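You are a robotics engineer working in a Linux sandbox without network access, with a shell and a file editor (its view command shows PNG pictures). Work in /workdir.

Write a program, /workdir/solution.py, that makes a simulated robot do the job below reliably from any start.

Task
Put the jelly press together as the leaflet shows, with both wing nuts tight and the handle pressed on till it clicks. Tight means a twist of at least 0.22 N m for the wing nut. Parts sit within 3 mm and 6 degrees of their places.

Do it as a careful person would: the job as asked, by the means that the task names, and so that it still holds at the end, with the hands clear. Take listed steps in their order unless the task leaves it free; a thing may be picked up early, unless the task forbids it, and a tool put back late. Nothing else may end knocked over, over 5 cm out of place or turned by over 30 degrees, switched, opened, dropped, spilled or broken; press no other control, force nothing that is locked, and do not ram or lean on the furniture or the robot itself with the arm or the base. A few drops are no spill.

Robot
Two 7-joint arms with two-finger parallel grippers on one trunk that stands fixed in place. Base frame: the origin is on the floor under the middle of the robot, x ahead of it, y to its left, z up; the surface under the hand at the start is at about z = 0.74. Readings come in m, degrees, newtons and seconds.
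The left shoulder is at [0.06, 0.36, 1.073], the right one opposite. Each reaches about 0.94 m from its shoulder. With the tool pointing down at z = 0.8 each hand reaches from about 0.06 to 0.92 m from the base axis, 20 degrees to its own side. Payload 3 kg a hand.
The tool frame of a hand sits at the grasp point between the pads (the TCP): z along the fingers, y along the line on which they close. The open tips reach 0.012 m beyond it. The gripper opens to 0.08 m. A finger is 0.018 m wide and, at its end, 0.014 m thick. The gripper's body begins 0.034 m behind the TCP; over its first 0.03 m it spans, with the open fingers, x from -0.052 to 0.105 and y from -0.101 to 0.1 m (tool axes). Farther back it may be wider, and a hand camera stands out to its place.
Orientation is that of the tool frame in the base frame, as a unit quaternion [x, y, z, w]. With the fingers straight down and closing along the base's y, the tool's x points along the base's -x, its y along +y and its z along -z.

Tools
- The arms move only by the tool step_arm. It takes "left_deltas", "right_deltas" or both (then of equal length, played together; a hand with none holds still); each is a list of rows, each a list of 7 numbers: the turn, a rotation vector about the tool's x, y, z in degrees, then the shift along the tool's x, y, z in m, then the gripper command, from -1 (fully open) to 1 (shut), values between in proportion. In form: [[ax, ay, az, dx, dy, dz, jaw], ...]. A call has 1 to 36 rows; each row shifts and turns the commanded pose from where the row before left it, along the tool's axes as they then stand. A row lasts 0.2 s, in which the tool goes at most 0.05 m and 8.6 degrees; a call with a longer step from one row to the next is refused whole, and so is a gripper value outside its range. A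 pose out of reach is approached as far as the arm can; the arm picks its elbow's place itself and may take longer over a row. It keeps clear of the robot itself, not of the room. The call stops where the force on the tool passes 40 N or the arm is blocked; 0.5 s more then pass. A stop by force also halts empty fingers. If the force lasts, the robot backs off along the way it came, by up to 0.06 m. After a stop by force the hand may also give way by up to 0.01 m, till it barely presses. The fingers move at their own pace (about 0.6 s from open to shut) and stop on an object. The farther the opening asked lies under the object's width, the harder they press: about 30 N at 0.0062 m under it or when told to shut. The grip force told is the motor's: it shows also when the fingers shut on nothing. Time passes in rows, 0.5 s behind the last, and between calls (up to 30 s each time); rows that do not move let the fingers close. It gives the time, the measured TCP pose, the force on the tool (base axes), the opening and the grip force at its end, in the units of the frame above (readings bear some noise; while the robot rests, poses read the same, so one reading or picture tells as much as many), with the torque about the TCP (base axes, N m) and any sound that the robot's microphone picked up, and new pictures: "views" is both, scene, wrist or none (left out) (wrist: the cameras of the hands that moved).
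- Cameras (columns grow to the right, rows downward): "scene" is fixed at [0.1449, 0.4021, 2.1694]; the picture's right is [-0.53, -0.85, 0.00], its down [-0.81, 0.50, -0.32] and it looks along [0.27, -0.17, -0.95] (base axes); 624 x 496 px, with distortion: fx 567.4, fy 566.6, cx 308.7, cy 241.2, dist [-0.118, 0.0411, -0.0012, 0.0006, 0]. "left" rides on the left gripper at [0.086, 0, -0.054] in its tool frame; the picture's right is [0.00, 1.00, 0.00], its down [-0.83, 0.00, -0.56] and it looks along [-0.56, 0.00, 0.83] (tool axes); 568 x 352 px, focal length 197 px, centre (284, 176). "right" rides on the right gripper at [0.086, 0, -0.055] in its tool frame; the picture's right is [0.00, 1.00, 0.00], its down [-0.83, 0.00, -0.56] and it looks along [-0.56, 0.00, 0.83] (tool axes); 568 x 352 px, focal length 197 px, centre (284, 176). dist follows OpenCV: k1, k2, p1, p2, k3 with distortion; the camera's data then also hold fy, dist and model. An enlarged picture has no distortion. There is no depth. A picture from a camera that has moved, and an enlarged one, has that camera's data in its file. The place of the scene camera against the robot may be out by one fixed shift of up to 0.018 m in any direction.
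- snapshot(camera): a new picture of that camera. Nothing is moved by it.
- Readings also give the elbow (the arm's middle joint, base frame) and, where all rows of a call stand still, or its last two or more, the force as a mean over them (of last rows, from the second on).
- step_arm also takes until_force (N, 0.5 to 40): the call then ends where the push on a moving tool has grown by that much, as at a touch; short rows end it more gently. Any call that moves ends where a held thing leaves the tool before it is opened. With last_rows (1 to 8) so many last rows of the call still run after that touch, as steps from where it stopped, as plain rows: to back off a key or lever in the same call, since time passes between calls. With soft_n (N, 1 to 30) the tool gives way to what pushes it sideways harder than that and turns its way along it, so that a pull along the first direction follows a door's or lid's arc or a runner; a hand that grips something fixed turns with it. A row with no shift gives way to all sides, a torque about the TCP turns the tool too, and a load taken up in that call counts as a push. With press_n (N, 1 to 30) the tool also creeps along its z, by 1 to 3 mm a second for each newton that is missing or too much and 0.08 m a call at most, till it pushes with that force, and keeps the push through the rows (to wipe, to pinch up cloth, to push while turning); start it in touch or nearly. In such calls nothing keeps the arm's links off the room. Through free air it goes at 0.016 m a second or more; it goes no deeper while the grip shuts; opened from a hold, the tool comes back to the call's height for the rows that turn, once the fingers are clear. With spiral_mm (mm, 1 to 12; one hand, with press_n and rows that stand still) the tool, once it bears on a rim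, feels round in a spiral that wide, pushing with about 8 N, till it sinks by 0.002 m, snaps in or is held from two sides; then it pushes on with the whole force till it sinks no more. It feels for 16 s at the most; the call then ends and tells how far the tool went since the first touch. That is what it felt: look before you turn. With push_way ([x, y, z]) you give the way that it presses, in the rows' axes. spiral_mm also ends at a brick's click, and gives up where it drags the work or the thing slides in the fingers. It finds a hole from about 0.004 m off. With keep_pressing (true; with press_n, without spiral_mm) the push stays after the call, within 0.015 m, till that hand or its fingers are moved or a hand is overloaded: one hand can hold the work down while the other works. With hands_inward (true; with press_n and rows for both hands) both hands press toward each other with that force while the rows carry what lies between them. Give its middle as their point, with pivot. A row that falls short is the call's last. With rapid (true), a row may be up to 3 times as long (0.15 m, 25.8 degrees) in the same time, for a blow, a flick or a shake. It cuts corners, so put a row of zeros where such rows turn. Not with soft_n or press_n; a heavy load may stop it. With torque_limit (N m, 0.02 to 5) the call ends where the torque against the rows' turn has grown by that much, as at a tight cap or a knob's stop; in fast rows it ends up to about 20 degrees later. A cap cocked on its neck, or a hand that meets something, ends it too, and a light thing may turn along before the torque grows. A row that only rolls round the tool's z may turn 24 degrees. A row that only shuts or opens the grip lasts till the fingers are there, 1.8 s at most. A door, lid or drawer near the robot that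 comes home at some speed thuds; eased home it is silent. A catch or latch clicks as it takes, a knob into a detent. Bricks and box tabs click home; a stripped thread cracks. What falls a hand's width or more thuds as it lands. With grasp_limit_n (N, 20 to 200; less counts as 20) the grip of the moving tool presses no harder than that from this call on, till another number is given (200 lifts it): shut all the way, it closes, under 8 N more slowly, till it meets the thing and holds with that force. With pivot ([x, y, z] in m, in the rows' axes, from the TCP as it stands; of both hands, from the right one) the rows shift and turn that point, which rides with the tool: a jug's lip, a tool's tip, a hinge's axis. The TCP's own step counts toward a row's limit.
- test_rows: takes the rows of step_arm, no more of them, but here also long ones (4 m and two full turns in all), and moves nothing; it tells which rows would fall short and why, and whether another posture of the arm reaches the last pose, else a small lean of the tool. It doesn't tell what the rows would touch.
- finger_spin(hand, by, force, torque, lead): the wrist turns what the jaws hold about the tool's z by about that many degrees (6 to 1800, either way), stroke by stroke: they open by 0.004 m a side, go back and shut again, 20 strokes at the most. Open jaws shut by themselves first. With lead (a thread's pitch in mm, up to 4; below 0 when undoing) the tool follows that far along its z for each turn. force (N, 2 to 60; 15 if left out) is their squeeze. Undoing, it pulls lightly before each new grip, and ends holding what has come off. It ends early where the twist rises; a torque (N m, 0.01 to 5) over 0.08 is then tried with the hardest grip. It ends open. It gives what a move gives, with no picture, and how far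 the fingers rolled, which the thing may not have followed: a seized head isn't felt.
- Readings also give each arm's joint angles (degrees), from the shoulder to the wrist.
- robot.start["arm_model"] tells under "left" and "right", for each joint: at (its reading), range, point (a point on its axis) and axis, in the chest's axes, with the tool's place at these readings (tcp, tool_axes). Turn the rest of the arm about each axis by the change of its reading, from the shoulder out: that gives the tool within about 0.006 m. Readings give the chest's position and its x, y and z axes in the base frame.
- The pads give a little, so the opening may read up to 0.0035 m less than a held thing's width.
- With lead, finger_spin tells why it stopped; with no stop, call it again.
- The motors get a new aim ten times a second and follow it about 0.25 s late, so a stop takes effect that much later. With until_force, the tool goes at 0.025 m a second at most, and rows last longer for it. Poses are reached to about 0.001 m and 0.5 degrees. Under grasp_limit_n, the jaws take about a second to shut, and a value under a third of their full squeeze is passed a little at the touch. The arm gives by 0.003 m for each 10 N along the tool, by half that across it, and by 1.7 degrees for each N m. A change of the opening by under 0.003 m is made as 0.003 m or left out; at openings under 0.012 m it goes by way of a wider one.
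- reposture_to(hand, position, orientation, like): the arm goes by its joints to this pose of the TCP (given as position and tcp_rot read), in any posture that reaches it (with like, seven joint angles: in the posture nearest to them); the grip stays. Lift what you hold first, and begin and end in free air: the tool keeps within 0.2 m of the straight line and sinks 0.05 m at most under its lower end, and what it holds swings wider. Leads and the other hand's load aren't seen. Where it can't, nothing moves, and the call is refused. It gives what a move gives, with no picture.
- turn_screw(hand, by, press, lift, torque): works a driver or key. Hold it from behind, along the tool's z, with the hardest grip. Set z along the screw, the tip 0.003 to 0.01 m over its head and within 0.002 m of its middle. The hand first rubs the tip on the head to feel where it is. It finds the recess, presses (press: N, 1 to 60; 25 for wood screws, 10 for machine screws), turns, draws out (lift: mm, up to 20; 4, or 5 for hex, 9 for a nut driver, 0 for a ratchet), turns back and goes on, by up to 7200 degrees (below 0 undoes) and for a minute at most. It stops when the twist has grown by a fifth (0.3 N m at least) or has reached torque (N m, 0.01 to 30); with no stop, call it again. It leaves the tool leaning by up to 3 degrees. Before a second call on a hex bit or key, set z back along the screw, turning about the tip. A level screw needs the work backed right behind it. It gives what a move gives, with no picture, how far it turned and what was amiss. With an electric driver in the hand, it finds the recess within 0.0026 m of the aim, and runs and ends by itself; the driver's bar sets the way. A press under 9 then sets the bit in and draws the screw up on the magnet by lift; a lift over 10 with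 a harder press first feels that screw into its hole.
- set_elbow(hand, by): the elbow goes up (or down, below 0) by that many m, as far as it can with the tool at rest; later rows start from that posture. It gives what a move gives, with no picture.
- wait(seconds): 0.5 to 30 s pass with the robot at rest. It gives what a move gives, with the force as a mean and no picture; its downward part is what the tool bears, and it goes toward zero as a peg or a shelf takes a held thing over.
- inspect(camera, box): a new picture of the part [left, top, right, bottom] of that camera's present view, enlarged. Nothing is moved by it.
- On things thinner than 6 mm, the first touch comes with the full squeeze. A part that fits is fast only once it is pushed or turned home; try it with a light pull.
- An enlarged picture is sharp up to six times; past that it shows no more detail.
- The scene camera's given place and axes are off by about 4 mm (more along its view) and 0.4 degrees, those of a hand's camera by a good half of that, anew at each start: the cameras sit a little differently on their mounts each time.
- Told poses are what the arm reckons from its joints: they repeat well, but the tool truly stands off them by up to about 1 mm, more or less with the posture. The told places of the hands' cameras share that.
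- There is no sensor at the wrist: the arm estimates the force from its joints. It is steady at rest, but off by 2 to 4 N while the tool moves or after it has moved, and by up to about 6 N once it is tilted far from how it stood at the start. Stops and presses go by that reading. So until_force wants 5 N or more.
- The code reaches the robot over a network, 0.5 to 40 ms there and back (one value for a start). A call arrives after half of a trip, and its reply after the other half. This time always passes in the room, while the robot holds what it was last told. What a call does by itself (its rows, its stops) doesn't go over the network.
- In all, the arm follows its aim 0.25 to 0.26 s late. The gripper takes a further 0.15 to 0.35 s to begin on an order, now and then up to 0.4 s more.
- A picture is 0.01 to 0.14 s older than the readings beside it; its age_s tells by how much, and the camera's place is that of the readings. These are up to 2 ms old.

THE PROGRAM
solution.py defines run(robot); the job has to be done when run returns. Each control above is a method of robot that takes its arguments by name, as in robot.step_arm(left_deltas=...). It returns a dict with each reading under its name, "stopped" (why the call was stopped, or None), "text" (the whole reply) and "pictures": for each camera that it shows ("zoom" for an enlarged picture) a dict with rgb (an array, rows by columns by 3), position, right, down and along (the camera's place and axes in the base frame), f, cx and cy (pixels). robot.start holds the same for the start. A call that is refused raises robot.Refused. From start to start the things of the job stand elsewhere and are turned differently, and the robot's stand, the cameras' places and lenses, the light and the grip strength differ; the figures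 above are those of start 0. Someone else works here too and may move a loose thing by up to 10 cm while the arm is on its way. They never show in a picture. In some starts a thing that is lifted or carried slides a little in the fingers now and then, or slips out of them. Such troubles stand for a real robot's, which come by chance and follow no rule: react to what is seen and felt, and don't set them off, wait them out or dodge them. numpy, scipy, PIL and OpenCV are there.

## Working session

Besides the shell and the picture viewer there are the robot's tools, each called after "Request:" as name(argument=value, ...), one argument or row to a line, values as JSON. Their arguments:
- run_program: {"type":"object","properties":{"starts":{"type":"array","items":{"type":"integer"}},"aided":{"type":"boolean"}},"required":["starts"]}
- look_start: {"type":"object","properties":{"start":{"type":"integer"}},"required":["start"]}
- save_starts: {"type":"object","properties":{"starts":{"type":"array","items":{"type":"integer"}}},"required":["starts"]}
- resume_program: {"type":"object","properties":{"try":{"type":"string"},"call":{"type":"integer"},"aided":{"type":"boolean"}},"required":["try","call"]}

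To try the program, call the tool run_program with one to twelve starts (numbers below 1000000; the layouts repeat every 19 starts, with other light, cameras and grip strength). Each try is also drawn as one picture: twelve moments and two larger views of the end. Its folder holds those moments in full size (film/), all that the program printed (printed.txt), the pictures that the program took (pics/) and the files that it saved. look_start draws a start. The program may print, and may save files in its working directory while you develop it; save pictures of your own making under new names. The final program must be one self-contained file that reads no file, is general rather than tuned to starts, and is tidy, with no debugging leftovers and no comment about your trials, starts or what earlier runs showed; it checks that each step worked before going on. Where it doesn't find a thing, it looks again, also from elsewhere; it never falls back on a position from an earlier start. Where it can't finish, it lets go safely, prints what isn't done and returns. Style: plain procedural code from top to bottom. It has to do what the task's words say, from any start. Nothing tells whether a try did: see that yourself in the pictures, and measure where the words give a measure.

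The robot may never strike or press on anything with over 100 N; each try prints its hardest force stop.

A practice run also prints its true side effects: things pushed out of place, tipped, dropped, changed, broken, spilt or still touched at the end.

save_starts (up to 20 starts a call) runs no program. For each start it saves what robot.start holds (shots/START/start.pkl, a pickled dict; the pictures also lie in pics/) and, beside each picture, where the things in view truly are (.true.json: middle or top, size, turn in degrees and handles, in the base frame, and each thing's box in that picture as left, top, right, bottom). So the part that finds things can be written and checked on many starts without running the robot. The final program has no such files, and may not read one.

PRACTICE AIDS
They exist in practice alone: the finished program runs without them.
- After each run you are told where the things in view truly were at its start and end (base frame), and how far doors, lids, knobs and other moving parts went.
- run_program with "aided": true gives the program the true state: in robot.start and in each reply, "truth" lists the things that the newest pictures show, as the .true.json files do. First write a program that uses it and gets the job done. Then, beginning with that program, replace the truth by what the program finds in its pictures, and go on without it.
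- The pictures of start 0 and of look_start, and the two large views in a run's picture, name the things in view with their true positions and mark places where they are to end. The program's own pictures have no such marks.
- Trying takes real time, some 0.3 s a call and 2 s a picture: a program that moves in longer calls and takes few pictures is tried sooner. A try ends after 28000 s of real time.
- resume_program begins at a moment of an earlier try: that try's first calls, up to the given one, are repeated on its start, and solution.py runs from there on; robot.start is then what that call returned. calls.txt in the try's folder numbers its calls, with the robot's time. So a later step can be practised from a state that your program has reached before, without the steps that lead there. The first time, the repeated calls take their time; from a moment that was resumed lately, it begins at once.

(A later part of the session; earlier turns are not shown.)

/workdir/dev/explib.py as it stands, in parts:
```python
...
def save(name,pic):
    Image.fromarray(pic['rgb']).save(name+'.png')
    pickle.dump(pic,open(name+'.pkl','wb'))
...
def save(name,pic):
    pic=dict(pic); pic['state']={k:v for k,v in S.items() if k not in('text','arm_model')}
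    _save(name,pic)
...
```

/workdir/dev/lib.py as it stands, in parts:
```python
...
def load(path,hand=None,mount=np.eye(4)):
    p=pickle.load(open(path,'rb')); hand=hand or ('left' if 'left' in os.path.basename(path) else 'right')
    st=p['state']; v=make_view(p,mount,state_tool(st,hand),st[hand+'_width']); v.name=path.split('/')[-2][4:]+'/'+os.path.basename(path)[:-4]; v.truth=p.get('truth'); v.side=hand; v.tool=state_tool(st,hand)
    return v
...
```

Request:
run_program(
  starts=[407,418,419,420,421,423,425,426,427,429,431,435],
)

```text
start 407: the program ran to its end; ended at 1235 s after 660 calls; force stops 0; side effects: none; picture: runs/050_start407/film.png
truly, at the start (base frame, m): press base middle [0.566, 0.077, 0.852], turned 104.0 degrees; juice cup middle [0.731, 0.298, 0.763], turned 170.0 degrees; juice pan middle [0.567, 0.337, 0.752], turned 176.0 degrees; oak stave middle [0.456, -0.193, 0.794], turned -1.0 degrees; oak stave middle [0.455, -0.255, 0.794], turned -1.0 degrees; oak stave middle [0.454, -0.317, 0.794], turned -1.0 degrees; oak stave middle [0.453, -0.379, 0.794], turned -1.0 degrees; oak stave middle [0.516, -0.194, 0.794], turned -1.0 degrees; oak stave middle [0.515, -0.256, 0.794], turned -1.0 degrees; oak stave middle [0.514, -0.318, 0.794], turned -1.0 degrees; oak stave middle [0.513, -0.38, 0.794], turned -1.0 degrees; basket hoop middle [0.676, -0.142, 0.748], turned -94.0 degrees; press ram middle [0.489, 0.515, 0.788], turned -15.0 degrees; cross beam middle [0.805, -0.434, 0.757], turned -161.0 degrees; wing nut middle [0.614, 0.54, 0.749], turned 7.0 degrees; wing nut middle [0.794, -0.074, 0.749], turned -69.0 degrees
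truly, at the end (base frame, m): press base middle [0.566, 0.077, 0.852], turned 104.0 degrees; juice cup middle [0.646, 0.096, 0.774], turned 152.0 degrees; juice pan middle [0.544, 0.072, 0.816], turned 103.0 degrees; oak stave middle [0.571, 0.044, 0.856], turned -32.0 degrees; oak stave middle [0.491, 0.094, 0.856], turned -32.0 degrees; oak stave middle [0.485, 0.058, 0.856], turned 14.0 degrees; oak stave middle [0.577, 0.079, 0.856], turned -167.0 degrees; oak stave middle [0.556, 0.108, 0.856], turned 58.0 degrees; oak stave middle [0.506, 0.029, 0.856], turned 58.0 degrees; oak stave middle [0.542, 0.023, 0.856], turned 103.0 degrees; oak stave middle [0.52, 0.114, 0.856], turned -77.0 degrees; basket hoop middle [0.531, 0.069, 0.892], turned 13.0 degrees; press ram middle [0.531, 0.069, 0.868], turned -73.0 degrees; cross beam middle [0.531, 0.068, 0.961], turned 104.0 degrees; wing nut middle [0.553, -0.024, 0.965], turned -94.0 degrees; wing nut middle [0.509, 0.161, 0.965], turned 103.0 degrees
The press is put together.

start 418: the program ran to its end; ended at 1453 s after 754 calls; force stops 0; side effects: none; picture: runs/050_start418/film.png
truly, at the start (base frame, m): press base middle [0.729, 0.16, 0.852], turned -89.0 degrees; juice cup middle [0.495, 0.428, 0.763], turned 120.0 degrees; juice pan middle [0.759, 0.42, 0.752], turned -174.0 degrees; oak stave middle [0.475, -0.057, 0.794], turned 2.0 degrees; oak stave middle [0.478, -0.119, 0.794], turned 2.0 degrees; oak stave middle [0.48, -0.181, 0.794], turned 2.0 degrees; oak stave middle [0.482, -0.243, 0.794], turned 2.0 degrees; oak stave middle [0.535, -0.055, 0.794], turned 2.0 degrees; oak stave middle [0.538, -0.117, 0.794], turned 2.0 degrees; oak stave middle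 [0.54, -0.179, 0.794], turned 2.0 degrees; oak stave middle [0.542, -0.241, 0.794], turned 2.0 degrees; basket hoop middle [0.72, -0.065, 0.748], turned -105.0 degrees; press ram middle [0.511, 0.549, 0.788], turned 83.0 degrees; cross beam middle [0.7, -0.316, 0.793], turned -41.0 degrees; wing nut middle [0.859, 0.561, 0.749], turned -10.0 degrees; wing nut middle [0.667, -0.176, 0.749], turned 37.0 degrees
truly, at the end (base frame, m): press base middle [0.73, 0.16, 0.852], turned -89.0 degrees; juice cup middle [0.648, 0.158, 0.774], turned 78.0 degrees; juice pan middle [0.752, 0.161, 0.816], turned -89.0 degrees; oak stave middle [0.732, 0.194, 0.856], turned 136.0 degrees; oak stave middle [0.798, 0.195, 0.856], turned 47.0 degrees; oak stave middle [0.767, 0.114, 0.856], turned 91.0 degrees; oak stave middle [0.765, 0.208, 0.856], turned 92.0 degrees; oak stave middle [0.733, 0.127, 0.856], turned 46.0 degrees; oak stave middle [0.812, 0.162, 0.856], turned -179.0 degrees; oak stave middle [0.8, 0.129, 0.856], turned 137.0 degrees; oak stave middle [0.719, 0.16, 0.857], turned 1.0 degrees; basket hoop middle [0.765, 0.161, 0.892], turned -134.0 degrees; press ram middle [0.766, 0.161, 0.868], turned 12.0 degrees; cross beam middle [0.766, 0.159, 0.961], turned 91.0 degrees; wing nut middle [0.764, 0.255, 0.965], turned -53.0 degrees; wing nut middle [0.768, 0.065, 0.965], turned -79.0 degrees
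Looking again: no hand can bring the stave to its place.
Looking again: the beam doesn't go in.
Looking again: the nut isn't between the fingers.
The press is put together.

start 419: the program ran to its end; ended at 1175 s after 622 calls; force stops 0; side effects: none; picture: runs/050_start419/film.png
truly, at the start (base frame, m): press base middle [0.652, 0.0, 0.852], turned -90.0 degrees; juice cup middle [0.481, 0.051, 0.763], turned 46.0 degrees; juice pan middle [0.717, 0.27, 0.752], turned 155.0 degrees; oak stave middle [0.488, -0.168, 0.794], turned -2.0 degrees; oak stave middle [0.486, -0.23, 0.794], turned -2.0 degrees; oak stave middle [0.484, -0.292, 0.794], turned -2.0 degrees; oak stave middle [0.481, -0.354, 0.794], turned -2.0 degrees; oak stave middle [0.548, -0.17, 0.794], turned -2.0 degrees; oak stave middle [0.546, -0.232, 0.794], turned -2.0 degrees; oak stave middle [0.543, -0.294, 0.794], turned -2.0 degrees; oak stave middle [0.541, -0.356, 0.794], turned -2.0 degrees; basket hoop middle [0.679, -0.209, 0.748], turned -85.0 degrees; press ram middle [0.546, 0.275, 0.788], turned -159.0 degrees; cross beam middle [0.747, -0.475, 0.781], turned -169.0 degrees; wing nut middle [0.73, 0.462, 0.749], turned 149.0 degrees; wing nut middle [0.752, -0.329, 0.749], turned -134.0 degrees
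truly, at the end (base frame, m): press base middle [0.652, 0.0, 0.852], turned -90.0 degrees; juice cup middle [0.57, 0.0, 0.774], turned 25.0 degrees; juice pan middle [0.674, 0.0, 0.816], turned -90.0 degrees; oak stave middle [0.734, -0.001, 0.856], turned 0.0 degrees; oak stave middle [0.721, -0.034, 0.856], turned -45.0 degrees; oak stave middle [0.641, 0.0, 0.857], turned 0.0 degrees; oak stave middle [0.687, -0.047, 0.856], turned 90.0 degrees; oak stave middle [0.654, -0.034, 0.856], turned -135.0 degrees; oak stave middle [0.721, 0.033, 0.856], turned 45.0 degrees; oak stave middle [0.655, 0.033, 0.856], turned -45.0 degrees; oak stave middle [0.688, 0.046, 0.856], turned -90.0 degrees; basket hoop middle [0.687, -0.001, 0.892], turned -45.0 degrees; press ram middle [0.688, -0.001, 0.868], turned -174.0 degrees; cross beam middle [0.689, 0.0, 0.961], turned -90.0 degrees; wing nut middle [0.688, 0.095, 0.965], turned -76.0 degrees; wing nut middle [0.688, -0.095, 0.965], turned -45.0 degrees
The press is put together.

start 420: the program ran to its end; ended at 1461 s after 742 calls; force stops 0; side effects: press nut1 on the floor; picture: runs/050_start420/film.png
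truly, at the start (base frame, m): press base middle [0.604, 0.183, 0.852], turned 1.0 degrees; juice cup middle [0.422, 0.246, 0.763], turned -16.0 degrees; juice pan middle [0.542, 0.465, 0.752], turned -13.0 degrees; oak stave middle [0.37, -0.036, 0.794], turned 11.0 degrees; oak stave middle [0.382, -0.097, 0.794], turned 11.0 degrees; oak stave middle [0.394, -0.157, 0.794], turned 11.0 degrees; oak stave middle [0.405, -0.218, 0.794], turned 11.0 degrees; oak stave middle [0.429, -0.024, 0.794], turned 11.0 degrees; oak stave middle [0.441, -0.085, 0.794], turned 11.0 degrees; oak stave middle [0.452, -0.146, 0.794], turned 11.0 degrees; oak stave middle [0.464, -0.207, 0.794], turned 11.0 degrees; basket hoop middle [0.574, -0.111, 0.748], turned -98.0 degrees; press ram middle [0.384, 0.449, 0.788], turned -7.0 degrees; cross beam middle [0.73, -0.219, 0.781], turned 96.0 degrees; wing nut middle [0.712, 0.407, 0.749], turned -29.0 degrees; wing nut middle [0.344, -0.317, 0.749], turned 120.0 degrees
truly, at the end (base frame, m): press base middle [0.604, 0.183, 0.852], turned 1.0 degrees; juice cup middle [0.605, 0.102, 0.774], turned 34.0 degrees; juice pan middle [0.603, 0.205, 0.816], turned 0.0 degrees; oak stave middle [0.604, 0.172, 0.856], turned 90.0 degrees; oak stave middle [0.636, 0.252, 0.856], turned 45.0 degrees; oak stave middle [0.57, 0.185, 0.856], turned 46.0 degrees; oak stave middle [0.603, 0.266, 0.856], turned 90.0 degrees; oak stave middle [0.637, 0.186, 0.856], turned 135.0 degrees; oak stave middle [0.57, 0.252, 0.856], turned 135.0 degrees; oak stave middle [0.556, 0.219, 0.856], turned 1.0 degrees; oak stave middle [0.65, 0.219, 0.856], turned -180.0 degrees; basket hoop middle [0.604, 0.219, 0.892], turned -45.0 degrees; press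 ram middle [0.603, 0.219, 0.868], turned -59.0 degrees; cross beam middle [0.603, 0.22, 0.961], turned 1.0 degrees; wing nut middle [0.508, 0.218, 0.965], turned -73.0 degrees; wing nut middle [0.018, -0.884, 0.009], turned -19.0 degrees
Looking again: the fingers missed the nut.
Looking again: the nut isn't in sight.
Looking again: the nut isn't in sight.
Looking again: the nut isn't in sight.
Looking again: the nut isn't in sight.
Not done: nut, handle

start 421: the program ran to its end; ended at 1527 s after 752 calls; force stops 0; side effects: none; picture: runs/050_start421/film.png
truly, at the start (base frame, m): press base middle [0.614, 0.0, 0.852], turned -92.0 degrees; juice cup middle [0.51, 0.267, 0.763], turned -128.0 degrees; juice pan middle [0.671, 0.234, 0.752], turned -90.0 degrees; oak stave middle [0.426, -0.218, 0.794], turned -1.0 degrees; oak stave middle [0.425, -0.28, 0.794], turned -1.0 degrees; oak stave middle [0.424, -0.342, 0.794], turned -1.0 degrees; oak stave middle [0.423, -0.404, 0.794], turned -1.0 degrees; oak stave middle [0.486, -0.219, 0.794], turned -1.0 degrees; oak stave middle [0.485, -0.281, 0.794], turned -1.0 degrees; oak stave middle [0.484, -0.343, 0.794], turned -1.0 degrees; oak stave middle [0.483, -0.405, 0.794], turned -1.0 degrees; basket hoop middle [0.64, -0.206, 0.748], turned -93.0 degrees; press ram middle [0.657, 0.432, 0.788], turned 97.0 degrees; cross beam middle [0.633, -0.488, 0.781], turned 9.0 degrees; wing nut middle [0.606, 0.504, 0.749], turned -1.0 degrees; wing nut middle [0.795, -0.061, 0.749], turned -95.0 degrees
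truly, at the end (base frame, m): press base middle [0.614, 0.0, 0.852], turned -92.0 degrees; juice cup middle [0.533, 0.003, 0.774], turned -146.0 degrees; juice pan middle [0.636, -0.001, 0.816], turned -92.0 degrees; oak stave middle [0.651, 0.046, 0.856], turned -92.0 degrees; oak stave middle [0.618, 0.033, 0.856], turned 133.0 degrees; oak stave middle [0.696, -0.003, 0.856], turned -2.0 degrees; oak stave middle [0.603, 0.001, 0.856], turned 178.0 degrees; oak stave middle [0.681, -0.036, 0.856], turned -47.0 degrees; oak stave middle [0.648, -0.048, 0.856], turned 88.0 degrees; oak stave middle [0.684, 0.031, 0.856], turned -137.0 degrees; oak stave middle [0.615, -0.033, 0.856], turned -138.0 degrees; basket hoop middle [0.65, -0.001, 0.892], turned -47.0 degrees; press ram middle [0.65, -0.002, 0.868], turned 105.0 degrees; cross beam middle [0.651, -0.001, 0.961], turned 88.0 degrees; wing nut middle [0.654, 0.094, 0.965], turned 85.0 degrees; wing nut middle [0.647, -0.096, 0.965], turned -34.0 degrees
Looking again: the ram slipped out of the fingers.
Looking again: the nut slipped out of the fingers.
The press is put together.

start 423: the program ran to its end; ended at 1246 s after 669 calls; force stops 0; side effects: none; picture: runs/050_start423/film.png
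truly, at the start (base frame, m): press base middle [0.562, 0.144, 0.852], turned -84.0 degrees; juice cup middle [0.761, 0.242, 0.763], turned 160.0 degrees; juice pan middle [0.685, 0.434, 0.752], turned -88.0 degrees; oak stave middle [0.469, -0.051, 0.794], turned 0.0 degrees; oak stave middle [0.47, -0.113, 0.794], turned 0.0 degrees; oak stave middle [0.47, -0.175, 0.794], turned 0.0 degrees; oak stave middle [0.47, -0.237, 0.794], turned 0.0 degrees; oak stave middle [0.529, -0.051, 0.794], turned 0.0 degrees; oak stave middle [0.53, -0.113, 0.794], turned 0.0 degrees; oak stave middle [0.53, -0.175, 0.794], turned 0.0 degrees; oak stave middle [0.53, -0.237, 0.794], turned 0.0 degrees; basket hoop middle [0.64, -0.108, 0.748], turned 173.0 degrees; press ram middle [0.432, 0.354, 0.788], turned -91.0 degrees; cross beam middle [0.518, -0.35, 0.781], turned -177.0 degrees; wing nut middle [0.836, 0.558, 0.749], turned 24.0 degrees; wing nut middle [0.772, -0.024, 0.749], turned 143.0 degrees
truly, at the end (base frame, m): press base middle [0.562, 0.145, 0.852], turned -83.0 degrees; juice cup middle [0.481, 0.135, 0.774], turned 149.0 degrees; juice pan middle [0.585, 0.148, 0.816], turned -84.0 degrees; oak stave middle [0.603, 0.103, 0.856], turned 96.0 degrees; oak stave middle [0.627, 0.186, 0.856], turned 51.0 degrees; oak stave middle [0.561, 0.179, 0.856], turned 141.0 degrees; oak stave middle [0.645, 0.154, 0.856], turned 5.0 degrees; oak stave middle [0.635, 0.12, 0.856], turned -39.0 degrees; oak stave middle [0.593, 0.196, 0.856], turned -84.0 degrees; oak stave middle [0.569, 0.113, 0.856], turned 51.0 degrees; oak stave middle [0.551, 0.144, 0.856], turned 6.0 degrees; basket hoop middle [0.598, 0.15, 0.892], turned 141.0 degrees; press ram middle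 [0.597, 0.149, 0.868], turned -131.0 degrees; cross beam middle [0.598, 0.149, 0.961], turned 97.0 degrees; wing nut middle [0.609, 0.055, 0.965], turned -88.0 degrees; wing nut middle [0.587, 0.243, 0.965], turned -50.0 degrees
The press is put together.

start 425: the program ran to its end; ended at 1259 s after 702 calls; force stops 0; side effects: none; picture: runs/050_start425/film.png
truly, at the start (base frame, m): press base middle [0.53, 0.136, 0.852], turned 86.0 degrees; juice cup middle [0.455, 0.327, 0.763], turned 155.0 degrees; juice pan middle [0.662, 0.428, 0.752], turned -67.0 degrees; oak stave middle [0.443, -0.057, 0.794], turned 0.0 degrees; oak stave middle [0.443, -0.119, 0.794], turned 0.0 degrees; oak stave middle [0.443, -0.181, 0.794], turned 0.0 degrees; oak stave middle [0.443, -0.243, 0.794], turned 0.0 degrees; oak stave middle [0.503, -0.057, 0.794], turned 0.0 degrees; oak stave middle [0.503, -0.119, 0.794], turned 0.0 degrees; oak stave middle [0.503, -0.181, 0.794], turned 0.0 degrees; oak stave middle [0.503, -0.243, 0.794], turned 0.0 degrees; basket hoop middle [0.62, -0.074, 0.748], turned -79.0 degrees; press ram middle [0.697, 0.601, 0.788], turned 89.0 degrees; cross beam middle [0.655, -0.186, 0.781], turned -1.0 degrees; wing nut middle [0.422, 0.466, 0.749], turned -113.0 degrees; wing nut middle [0.687, -0.342, 0.749], turned 178.0 degrees
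truly, at the end (base frame, m): press base middle [0.53, 0.136, 0.852], turned 86.0 degrees; juice cup middle [0.611, 0.13, 0.774], turned 81.0 degrees; juice pan middle [0.508, 0.138, 0.816], turned 86.0 degrees; oak stave middle [0.459, 0.108, 0.856], turned 41.0 degrees; oak stave middle [0.491, 0.092, 0.856], turned 86.0 degrees; oak stave middle [0.525, 0.103, 0.856], turned 131.0 degrees; oak stave middle [0.447, 0.142, 0.856], turned -4.0 degrees; oak stave middle [0.463, 0.174, 0.856], turned -49.0 degrees; oak stave middle [0.497, 0.185, 0.856], turned -94.0 degrees; oak stave middle [0.53, 0.17, 0.856], turned 41.0 degrees; oak stave middle [0.541, 0.135, 0.856], turned -4.0 degrees; basket hoop middle [0.494, 0.139, 0.892], turned -139.0 degrees; press ram middle [0.493, 0.138, 0.868], turned 38.0 degrees; cross beam middle [0.494, 0.139, 0.961], turned -94.0 degrees; wing nut middle [0.487, 0.044, 0.965], turned -88.0 degrees; wing nut middle [0.5, 0.233, 0.965], turned -85.0 degrees
Looking again: the handle doesn't go in.
The press is put together.

start 426: the program ran to its end; ended at 1310 s after 687 calls; force stops 0; side effects: none; picture: runs/050_start426/film.png
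truly, at the start (base frame, m): press base middle [0.566, 0.077, 0.852], turned 104.0 degrees; juice cup middle [0.731, 0.298, 0.763], turned 170.0 degrees; juice pan middle [0.567, 0.337, 0.752], turned 176.0 degrees; oak stave middle [0.456, -0.193, 0.794], turned -1.0 degrees; oak stave middle [0.455, -0.255, 0.794], turned -1.0 degrees; oak stave middle [0.454, -0.317, 0.794], turned -1.0 degrees; oak stave middle [0.453, -0.379, 0.794], turned -1.0 degrees; oak stave middle [0.516, -0.194, 0.794], turned -1.0 degrees; oak stave middle [0.515, -0.256, 0.794], turned -1.0 degrees; oak stave middle [0.514, -0.318, 0.794], turned -1.0 degrees; oak stave middle [0.513, -0.38, 0.794], turned -1.0 degrees; basket hoop middle [0.676, -0.142, 0.748], turned -94.0 degrees; press ram middle [0.49, 0.515, 0.788], turned -15.0 degrees; cross beam middle [0.804, -0.434, 0.757], turned -161.0 degrees; wing nut middle [0.614, 0.54, 0.749], turned 7.0 degrees; wing nut middle [0.794, -0.074, 0.749], turned -69.0 degrees
truly, at the end (base frame, m): press base middle [0.566, 0.077, 0.852], turned 103.0 degrees; juice cup middle [0.646, 0.096, 0.774], turned 157.0 degrees; juice pan middle [0.543, 0.072, 0.816], turned 103.0 degrees; oak stave middle [0.57, 0.045, 0.856], turned -32.0 degrees; oak stave middle [0.49, 0.094, 0.856], turned -31.0 degrees; oak stave middle [0.484, 0.058, 0.856], turned 13.0 degrees; oak stave middle [0.576, 0.08, 0.856], turned -167.0 degrees; oak stave middle [0.555, 0.109, 0.856], turned 58.0 degrees; oak stave middle [0.506, 0.029, 0.856], turned -122.0 degrees; oak stave middle [0.541, 0.023, 0.856], turned 103.0 degrees; oak stave middle [0.519, 0.115, 0.856], turned -77.0 degrees; basket hoop middle [0.53, 0.069, 0.892], turned 13.0 degrees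; press ram middle [0.531, 0.069, 0.868], turned -63.0 degrees; cross beam middle [0.53, 0.069, 0.961], turned -77.0 degrees; wing nut middle [0.509, 0.16, 0.965], turned 86.0 degrees; wing nut middle [0.553, -0.024, 0.965], turned 65.0 degrees
The press is put together.

start 427: the program ran to its end; ended at 1203 s after 652 calls; force stops 0; side effects: none; picture: runs/050_start427/film.png
truly, at the start (base frame, m): press base middle [0.593, 0.109, 0.852], turned -90.0 degrees; juice cup middle [0.544, 0.458, 0.763], turned -93.0 degrees; juice pan middle [0.641, 0.322, 0.752], turned -89.0 degrees; oak stave middle [0.471, -0.135, 0.794], turned -10.0 degrees; oak stave middle [0.461, -0.196, 0.794], turned -10.0 degrees; oak stave middle [0.45, -0.257, 0.794], turned -10.0 degrees; oak stave middle [0.44, -0.318, 0.794], turned -10.0 degrees; oak stave middle [0.53, -0.145, 0.794], turned -10.0 degrees; oak stave middle [0.52, -0.206, 0.794], turned -10.0 degrees; oak stave middle [0.509, -0.267, 0.794], turned -10.0 degrees; oak stave middle [0.499, -0.328, 0.794], turned -10.0 degrees; basket hoop middle [0.65, -0.122, 0.748], turned 165.0 degrees; press ram middle [0.48, 0.347, 0.788], turned 121.0 degrees; cross beam middle [0.738, -0.43, 0.786], turned -130.0 degrees; wing nut middle [0.627, 0.459, 0.749], turned 164.0 degrees; wing nut middle [0.67, -0.238, 0.749], turned -114.0 degrees
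truly, at the end (base frame, m): press base middle [0.594, 0.109, 0.852], turned -90.0 degrees; juice cup middle [0.512, 0.11, 0.774], turned -139.0 degrees; juice pan middle [0.617, 0.11, 0.816], turned -90.0 degrees; oak stave middle [0.597, 0.143, 0.856], turned 135.0 degrees; oak stave middle [0.663, 0.076, 0.856], turned 135.0 degrees; oak stave middle [0.63, 0.157, 0.856], turned 90.0 degrees; oak stave middle [0.583, 0.11, 0.856], turned 0.0 degrees; oak stave middle [0.597, 0.076, 0.856], turned 45.0 degrees; oak stave middle [0.664, 0.143, 0.856], turned 45.0 degrees; oak stave middle [0.677, 0.11, 0.856], turned 0.0 degrees; oak stave middle [0.63, 0.063, 0.856], turned 90.0 degrees; basket hoop middle [0.63, 0.11, 0.892], turned 135.0 degrees; press ram middle [0.63, 0.11, 0.868], turned 90.0 degrees; cross beam middle [0.63, 0.109, 0.961], turned -90.0 degrees; wing nut middle [0.63, 0.204, 0.965], turned 32.0 degrees; wing nut middle [0.63, 0.014, 0.965], turned 176.0 degrees
The press is put together.

start 429: the program ran to its end; ended at 1313 s after 717 calls; force stops 0; side effects: none; picture: runs/050_start429/film.png
truly, at the start (base frame, m): press base middle [0.572, 0.166, 0.852], turned -179.0 degrees; juice cup middle [0.595, 0.48, 0.763], turned 80.0 degrees; juice pan middle [0.771, 0.415, 0.752], turned 86.0 degrees; oak stave middle [0.515, -0.001, 0.794], turned 4.0 degrees; oak stave middle [0.519, -0.063, 0.794], turned 4.0 degrees; oak stave middle [0.523, -0.125, 0.794], turned 4.0 degrees; oak stave middle [0.527, -0.187, 0.794], turned 4.0 degrees; oak stave middle [0.575, 0.003, 0.794], turned 4.0 degrees; oak stave middle [0.579, -0.059, 0.794], turned 4.0 degrees; oak stave middle [0.583, -0.121, 0.794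], turned 4.0 degrees; oak stave middle [0.587, -0.183, 0.794], turned 4.0 degrees; basket hoop middle [0.711, -0.092, 0.748], turned -169.0 degrees; press ram middle [0.502, 0.381, 0.788], turned 98.0 degrees; cross beam middle [0.623, -0.202, 0.757], turned 17.0 degrees; wing nut middle [0.459, 0.483, 0.749], turned -27.0 degrees; wing nut middle [0.65, -0.389, 0.749], turned -8.0 degrees
truly, at the end (base frame, m): press base middle [0.572, 0.166, 0.852], turned -179.0 degrees; juice cup middle [0.571, 0.247, 0.774], turned 127.0 degrees; juice pan middle [0.572, 0.143, 0.816], turned -179.0 degrees; oak stave middle [0.573, 0.082, 0.856], turned -89.0 degrees; oak stave middle [0.54, 0.096, 0.856], turned 46.0 degrees; oak stave middle [0.539, 0.162, 0.856], turned -44.0 degrees; oak stave middle [0.525, 0.129, 0.856], turned 2.0 degrees; oak stave middle [0.572, 0.176, 0.856], turned -89.0 degrees; oak stave middle [0.605, 0.163, 0.856], turned 46.0 degrees; oak stave middle [0.606, 0.097, 0.856], turned -44.0 degrees; oak stave middle [0.619, 0.13, 0.856], turned -179.0 degrees; basket hoop middle [0.572, 0.13, 0.892], turned -179.0 degrees; press ram middle [0.572, 0.13, 0.868], turned 65.0 degrees; cross beam middle [0.573, 0.129, 0.961], turned -179.0 degrees; wing nut middle [0.477, 0.128, 0.965], turned -93.0 degrees; wing nut middle [0.667, 0.131, 0.965], turned 166.0 degrees
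The press is put together.

start 431: the program ran to its end; ended at 1093 s after 583 calls; force stops 0; side effects: none; picture: runs/050_start431/film.png
truly, at the start (base frame, m): press base middle [0.59, 0.085, 0.852], turned -92.0 degrees; juice cup middle [0.4, 0.401, 0.763], turned -88.0 degrees; juice pan middle [0.566, 0.335, 0.752], turned 166.0 degrees; oak stave middle [0.337, -0.002, 0.794], turned -5.0 degrees; oak stave middle [0.332, -0.064, 0.794], turned -5.0 degrees; oak stave middle [0.326, -0.126, 0.794], turned -5.0 degrees; oak stave middle [0.321, -0.188, 0.794], turned -5.0 degrees; oak stave middle [0.397, -0.008, 0.794], turned -5.0 degrees; oak stave middle [0.391, -0.069, 0.794], turned -5.0 degrees; oak stave middle [0.386, -0.131, 0.794], turned -5.0 degrees; oak stave middle [0.381, -0.193, 0.794], turned -5.0 degrees; basket hoop middle [0.523, -0.115, 0.748], turned -90.0 degrees; press ram middle [0.344, 0.557, 0.788], turned -89.0 degrees; cross beam middle [0.433, -0.405, 0.781], turned -178.0 degrees; wing nut middle [0.584, 0.589, 0.749], turned -15.0 degrees; wing nut middle [0.466, -0.214, 0.749], turned -108.0 degrees
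truly, at the end (base frame, m): press base middle [0.59, 0.085, 0.852], turned -92.0 degrees; juice cup middle [0.509, 0.088, 0.774], turned 104.0 degrees; juice pan middle [0.612, 0.084, 0.816], turned -91.0 degrees; oak stave middle [0.579, 0.085, 0.856], turned -1.0 degrees; oak stave middle [0.593, 0.118, 0.856], turned 134.0 degrees; oak stave middle [0.658, 0.05, 0.856], turned 134.0 degrees; oak stave middle [0.673, 0.083, 0.856], turned -1.0 degrees; oak stave middle [0.592, 0.051, 0.856], turned 44.0 degrees; oak stave middle [0.66, 0.117, 0.856], turned 44.0 degrees; oak stave middle [0.627, 0.131, 0.856], turned -91.0 degrees; oak stave middle [0.625, 0.037, 0.856], turned 89.0 degrees; basket hoop middle [0.626, 0.084, 0.892], turned -136.0 degrees; press ram middle [0.625, 0.085, 0.868], turned 144.0 degrees; cross beam middle [0.628, 0.084, 0.961], turned -92.0 degrees; wing nut middle [0.63, 0.179, 0.965], turned 115.0 degrees; wing nut middle [0.624, -0.011, 0.965], turned 98.0 degrees
The press is put together.

start 435: the program ran to its end; ended at 1248 s after 670 calls; force stops 0; side effects: none; picture: runs/050_start435/film.png
truly, at the start (base frame, m): press base middle [0.513, 0.002, 0.852], turned -89.0 degrees; juice cup middle [0.357, 0.456, 0.763], turned -105.0 degrees; juice pan middle [0.566, 0.226, 0.752], turned -99.0 degrees; oak stave middle [0.31, -0.179, 0.794], turned 1.0 degrees; oak stave middle [0.311, -0.241, 0.794], turned 1.0 degrees; oak stave middle [0.313, -0.303, 0.794], turned 1.0 degrees; oak stave middle [0.314, -0.365, 0.794], turned 1.0 degrees; oak stave middle [0.37, -0.178, 0.794], turned 1.0 degrees; oak stave middle [0.371, -0.24, 0.794], turned 1.0 degrees; oak stave middle [0.373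, -0.302, 0.794], turned 1.0 degrees; oak stave middle [0.374, -0.363, 0.794], turned 1.0 degrees; basket hoop middle [0.526, -0.246, 0.748], turned -59.0 degrees; press ram middle [0.57, 0.449, 0.788], turned -52.0 degrees; cross beam middle [0.732, -0.538, 0.757], turned -163.0 degrees; wing nut middle [0.396, 0.168, 0.749], turned 101.0 degrees; wing nut middle [0.703, -0.069, 0.749], turned 108.0 degrees
truly, at the end (base frame, m): press base middle [0.514, 0.001, 0.852], turned -89.0 degrees; juice cup middle [0.433, -0.001, 0.774], turned 99.0 degrees; juice pan middle [0.536, 0.001, 0.816], turned -89.0 degrees; oak stave middle [0.516, 0.034, 0.856], turned 137.0 degrees; oak stave middle [0.597, 0.003, 0.856], turned 1.0 degrees; oak stave middle [0.548, 0.049, 0.856], turned -88.0 degrees; oak stave middle [0.503, 0.0, 0.856], turned 1.0 degrees; oak stave middle [0.517, -0.032, 0.856], turned 46.0 degrees; oak stave middle [0.582, 0.036, 0.856], turned 46.0 degrees; oak stave middle [0.584, -0.031, 0.856], turned 137.0 degrees; oak stave middle [0.551, -0.045, 0.856], turned 91.0 degrees; basket hoop middle [0.55, 0.002, 0.892], turned 1.0 degrees; press ram middle [0.55, 0.001, 0.868], turned -105.0 degrees; cross beam middle [0.55, 0.001, 0.961], turned 91.0 degrees; wing nut middle [0.548, 0.096, 0.965], turned 76.0 degrees; wing nut middle [0.552, -0.093, 0.965], turned 74.0 degrees
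The press is put together.
```

```bash
cd /workdir && cat /tmp/mont.py | head -30; python /tmp/mont.py 050; cmp solution.py runs/050_start435/solution.py && echo same; python - <<'E'
import json,glob,os
import numpy as np
from PIL import Image, ImageDraw
fs=sorted(glob.glob('runs/050_start420/pics/*.png'), key=lambda f:int(os.path.basename(f).split('_')[0]))
idx=[i for i,f in enumerate(fs) if (lambda j: j['position'][2]<0.93 and abs(j['position'][1]+0.317)<0.13 and abs(j['position'][0]-0.344)<0.13)(json.load(open(f[:-4]+'.json')))]
print([os.path.basename(fs[i]) for i in idx])
i=idx[-1]; sel=fs[i-1:i+5]
W=Image.new('RGB',(1500,620))
for k,f in enumerate(sel):
    im=Image.open(f).convert('RGB'); im.thumbnail((500,310)); W.paste(im,((k%3)*500,(k//3)*310))
    ImageDraw.Draw(W).text(((k%3)*500+3,(k//3)*310+3),os.path.basename(f),fill='yellow')
W.save('tmp/m420.png')
E
```

```text
import glob,cv2,numpy as np,os,sys
tiles=[];t2=[]
for r in sorted(glob.glob('/workdir/runs/'+sys.argv[1]+'_start*')):
    f=sorted(glob.glob(r+'/pics/*_zoom.png'),key=lambda f:int(os.path.basename(f).split('_')[0]))[-1]
    im=cv2.resize(cv2.imread(f),(426,264)); cv2.putText(im,r[-3:],(5,20),0,0.7,(0,255,255),2); tiles.append(im)
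    im=cv2.imread(sorted(glob.glob(r+'/film/11_*'))[0]); h,w=im.shape[:2]; im=cv2.resize(im[int(h*.05):int(h*.72),int(w*.08):int(w*.97)],(426,264)); cv2.putText(im,r[-3:],(5,20),0,0.7,(0,255,255),2); t2.append(im)
for T,n in ((tiles,'a'),(t2,'b')):
    while len(T)%3: T.append(np.zeros_like(T[0]))
    cv2.imwrite('/workdir/tmp/mont_%s.png'%n,np.vstack([np.hstack(T[i:i+3]) for i in range(0,len(T),3)]))
same
['355_zoom.png', '359_zoom.png']
```

View /workdir/tmp/mont_a.png

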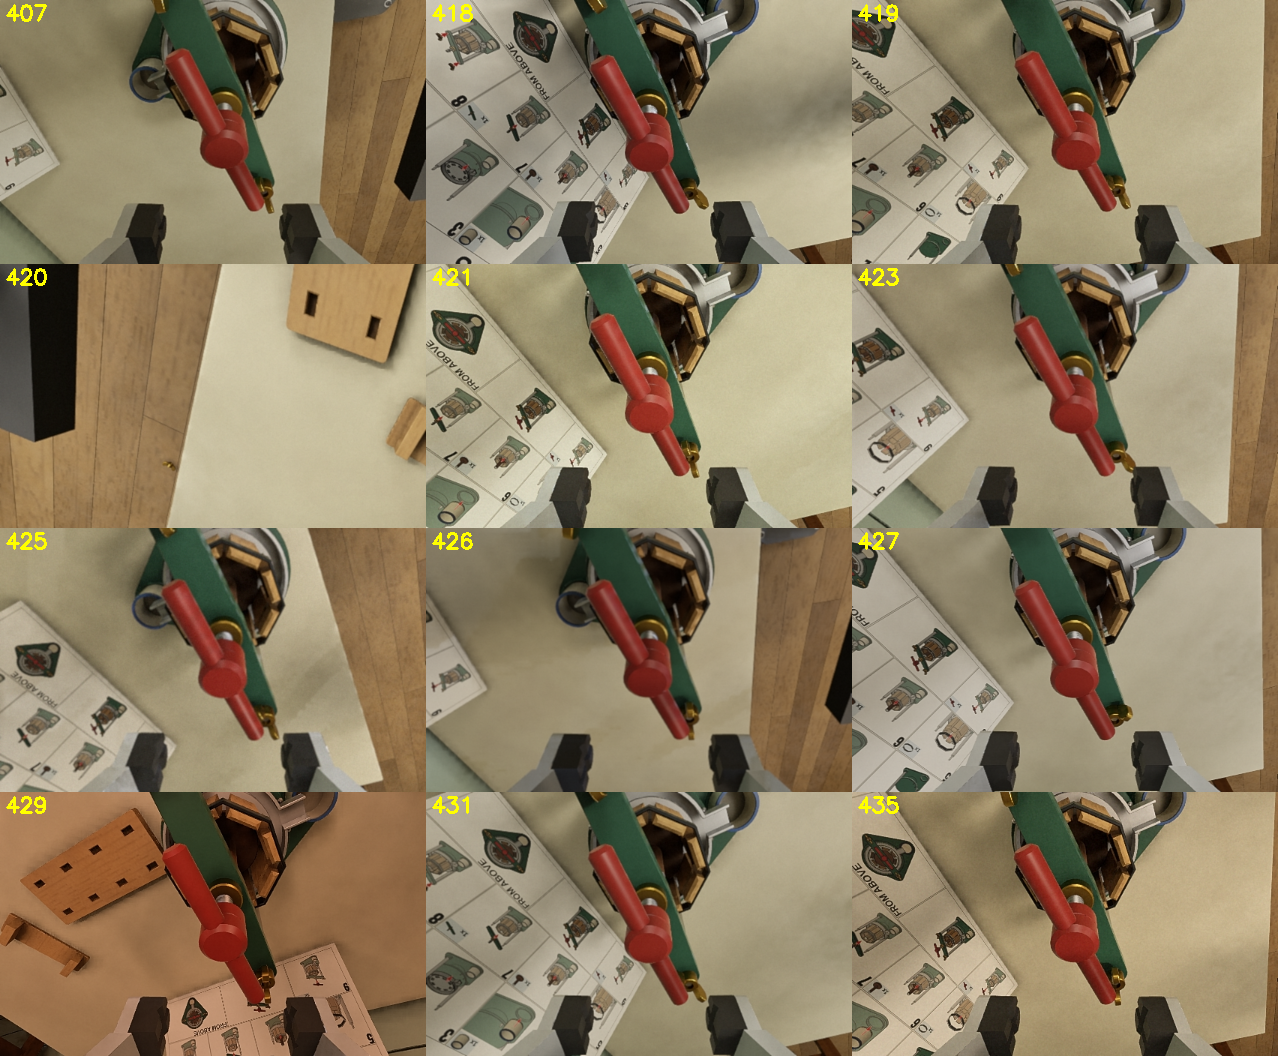

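View /workdir/tmp/mont_b.png

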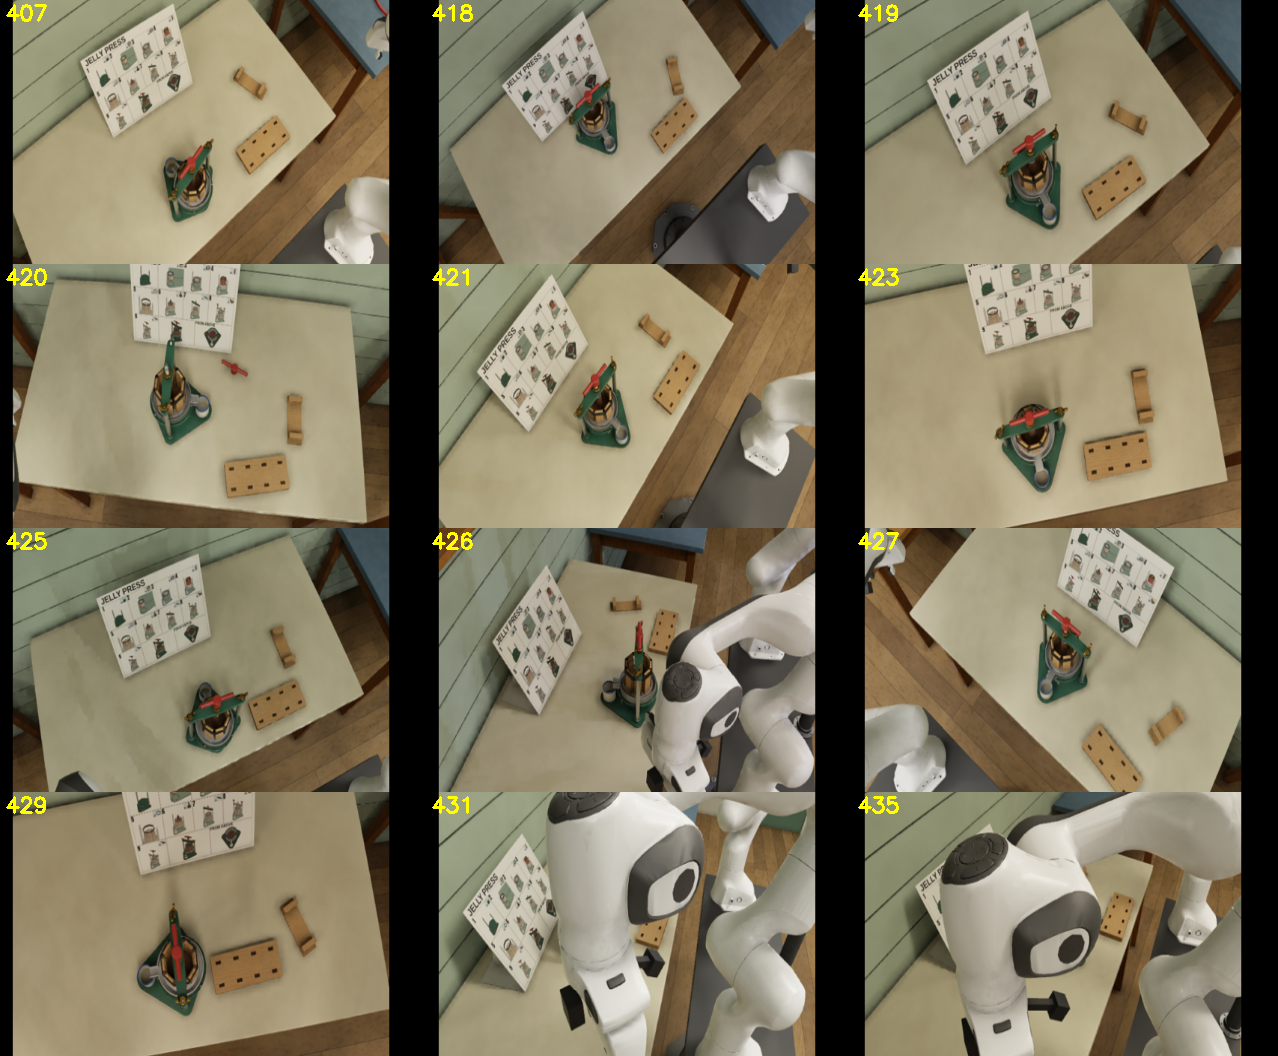

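View /workdir/tmp/m420.png

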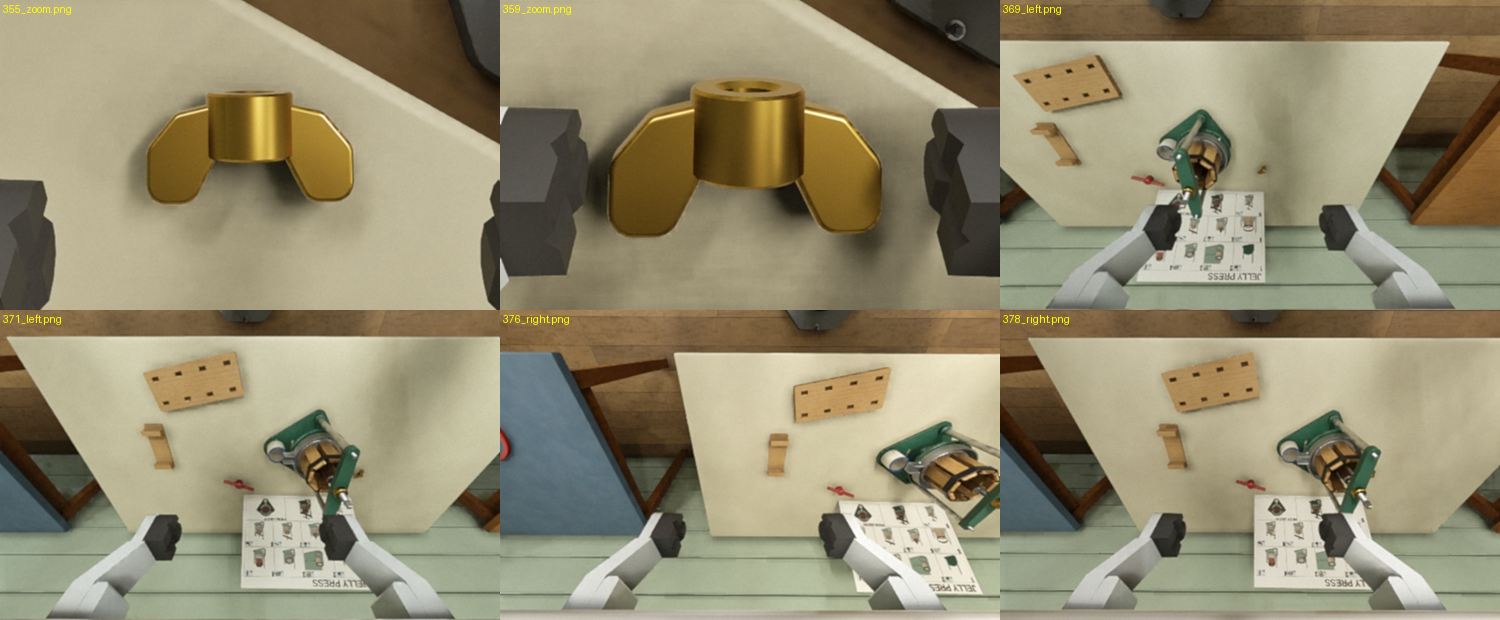

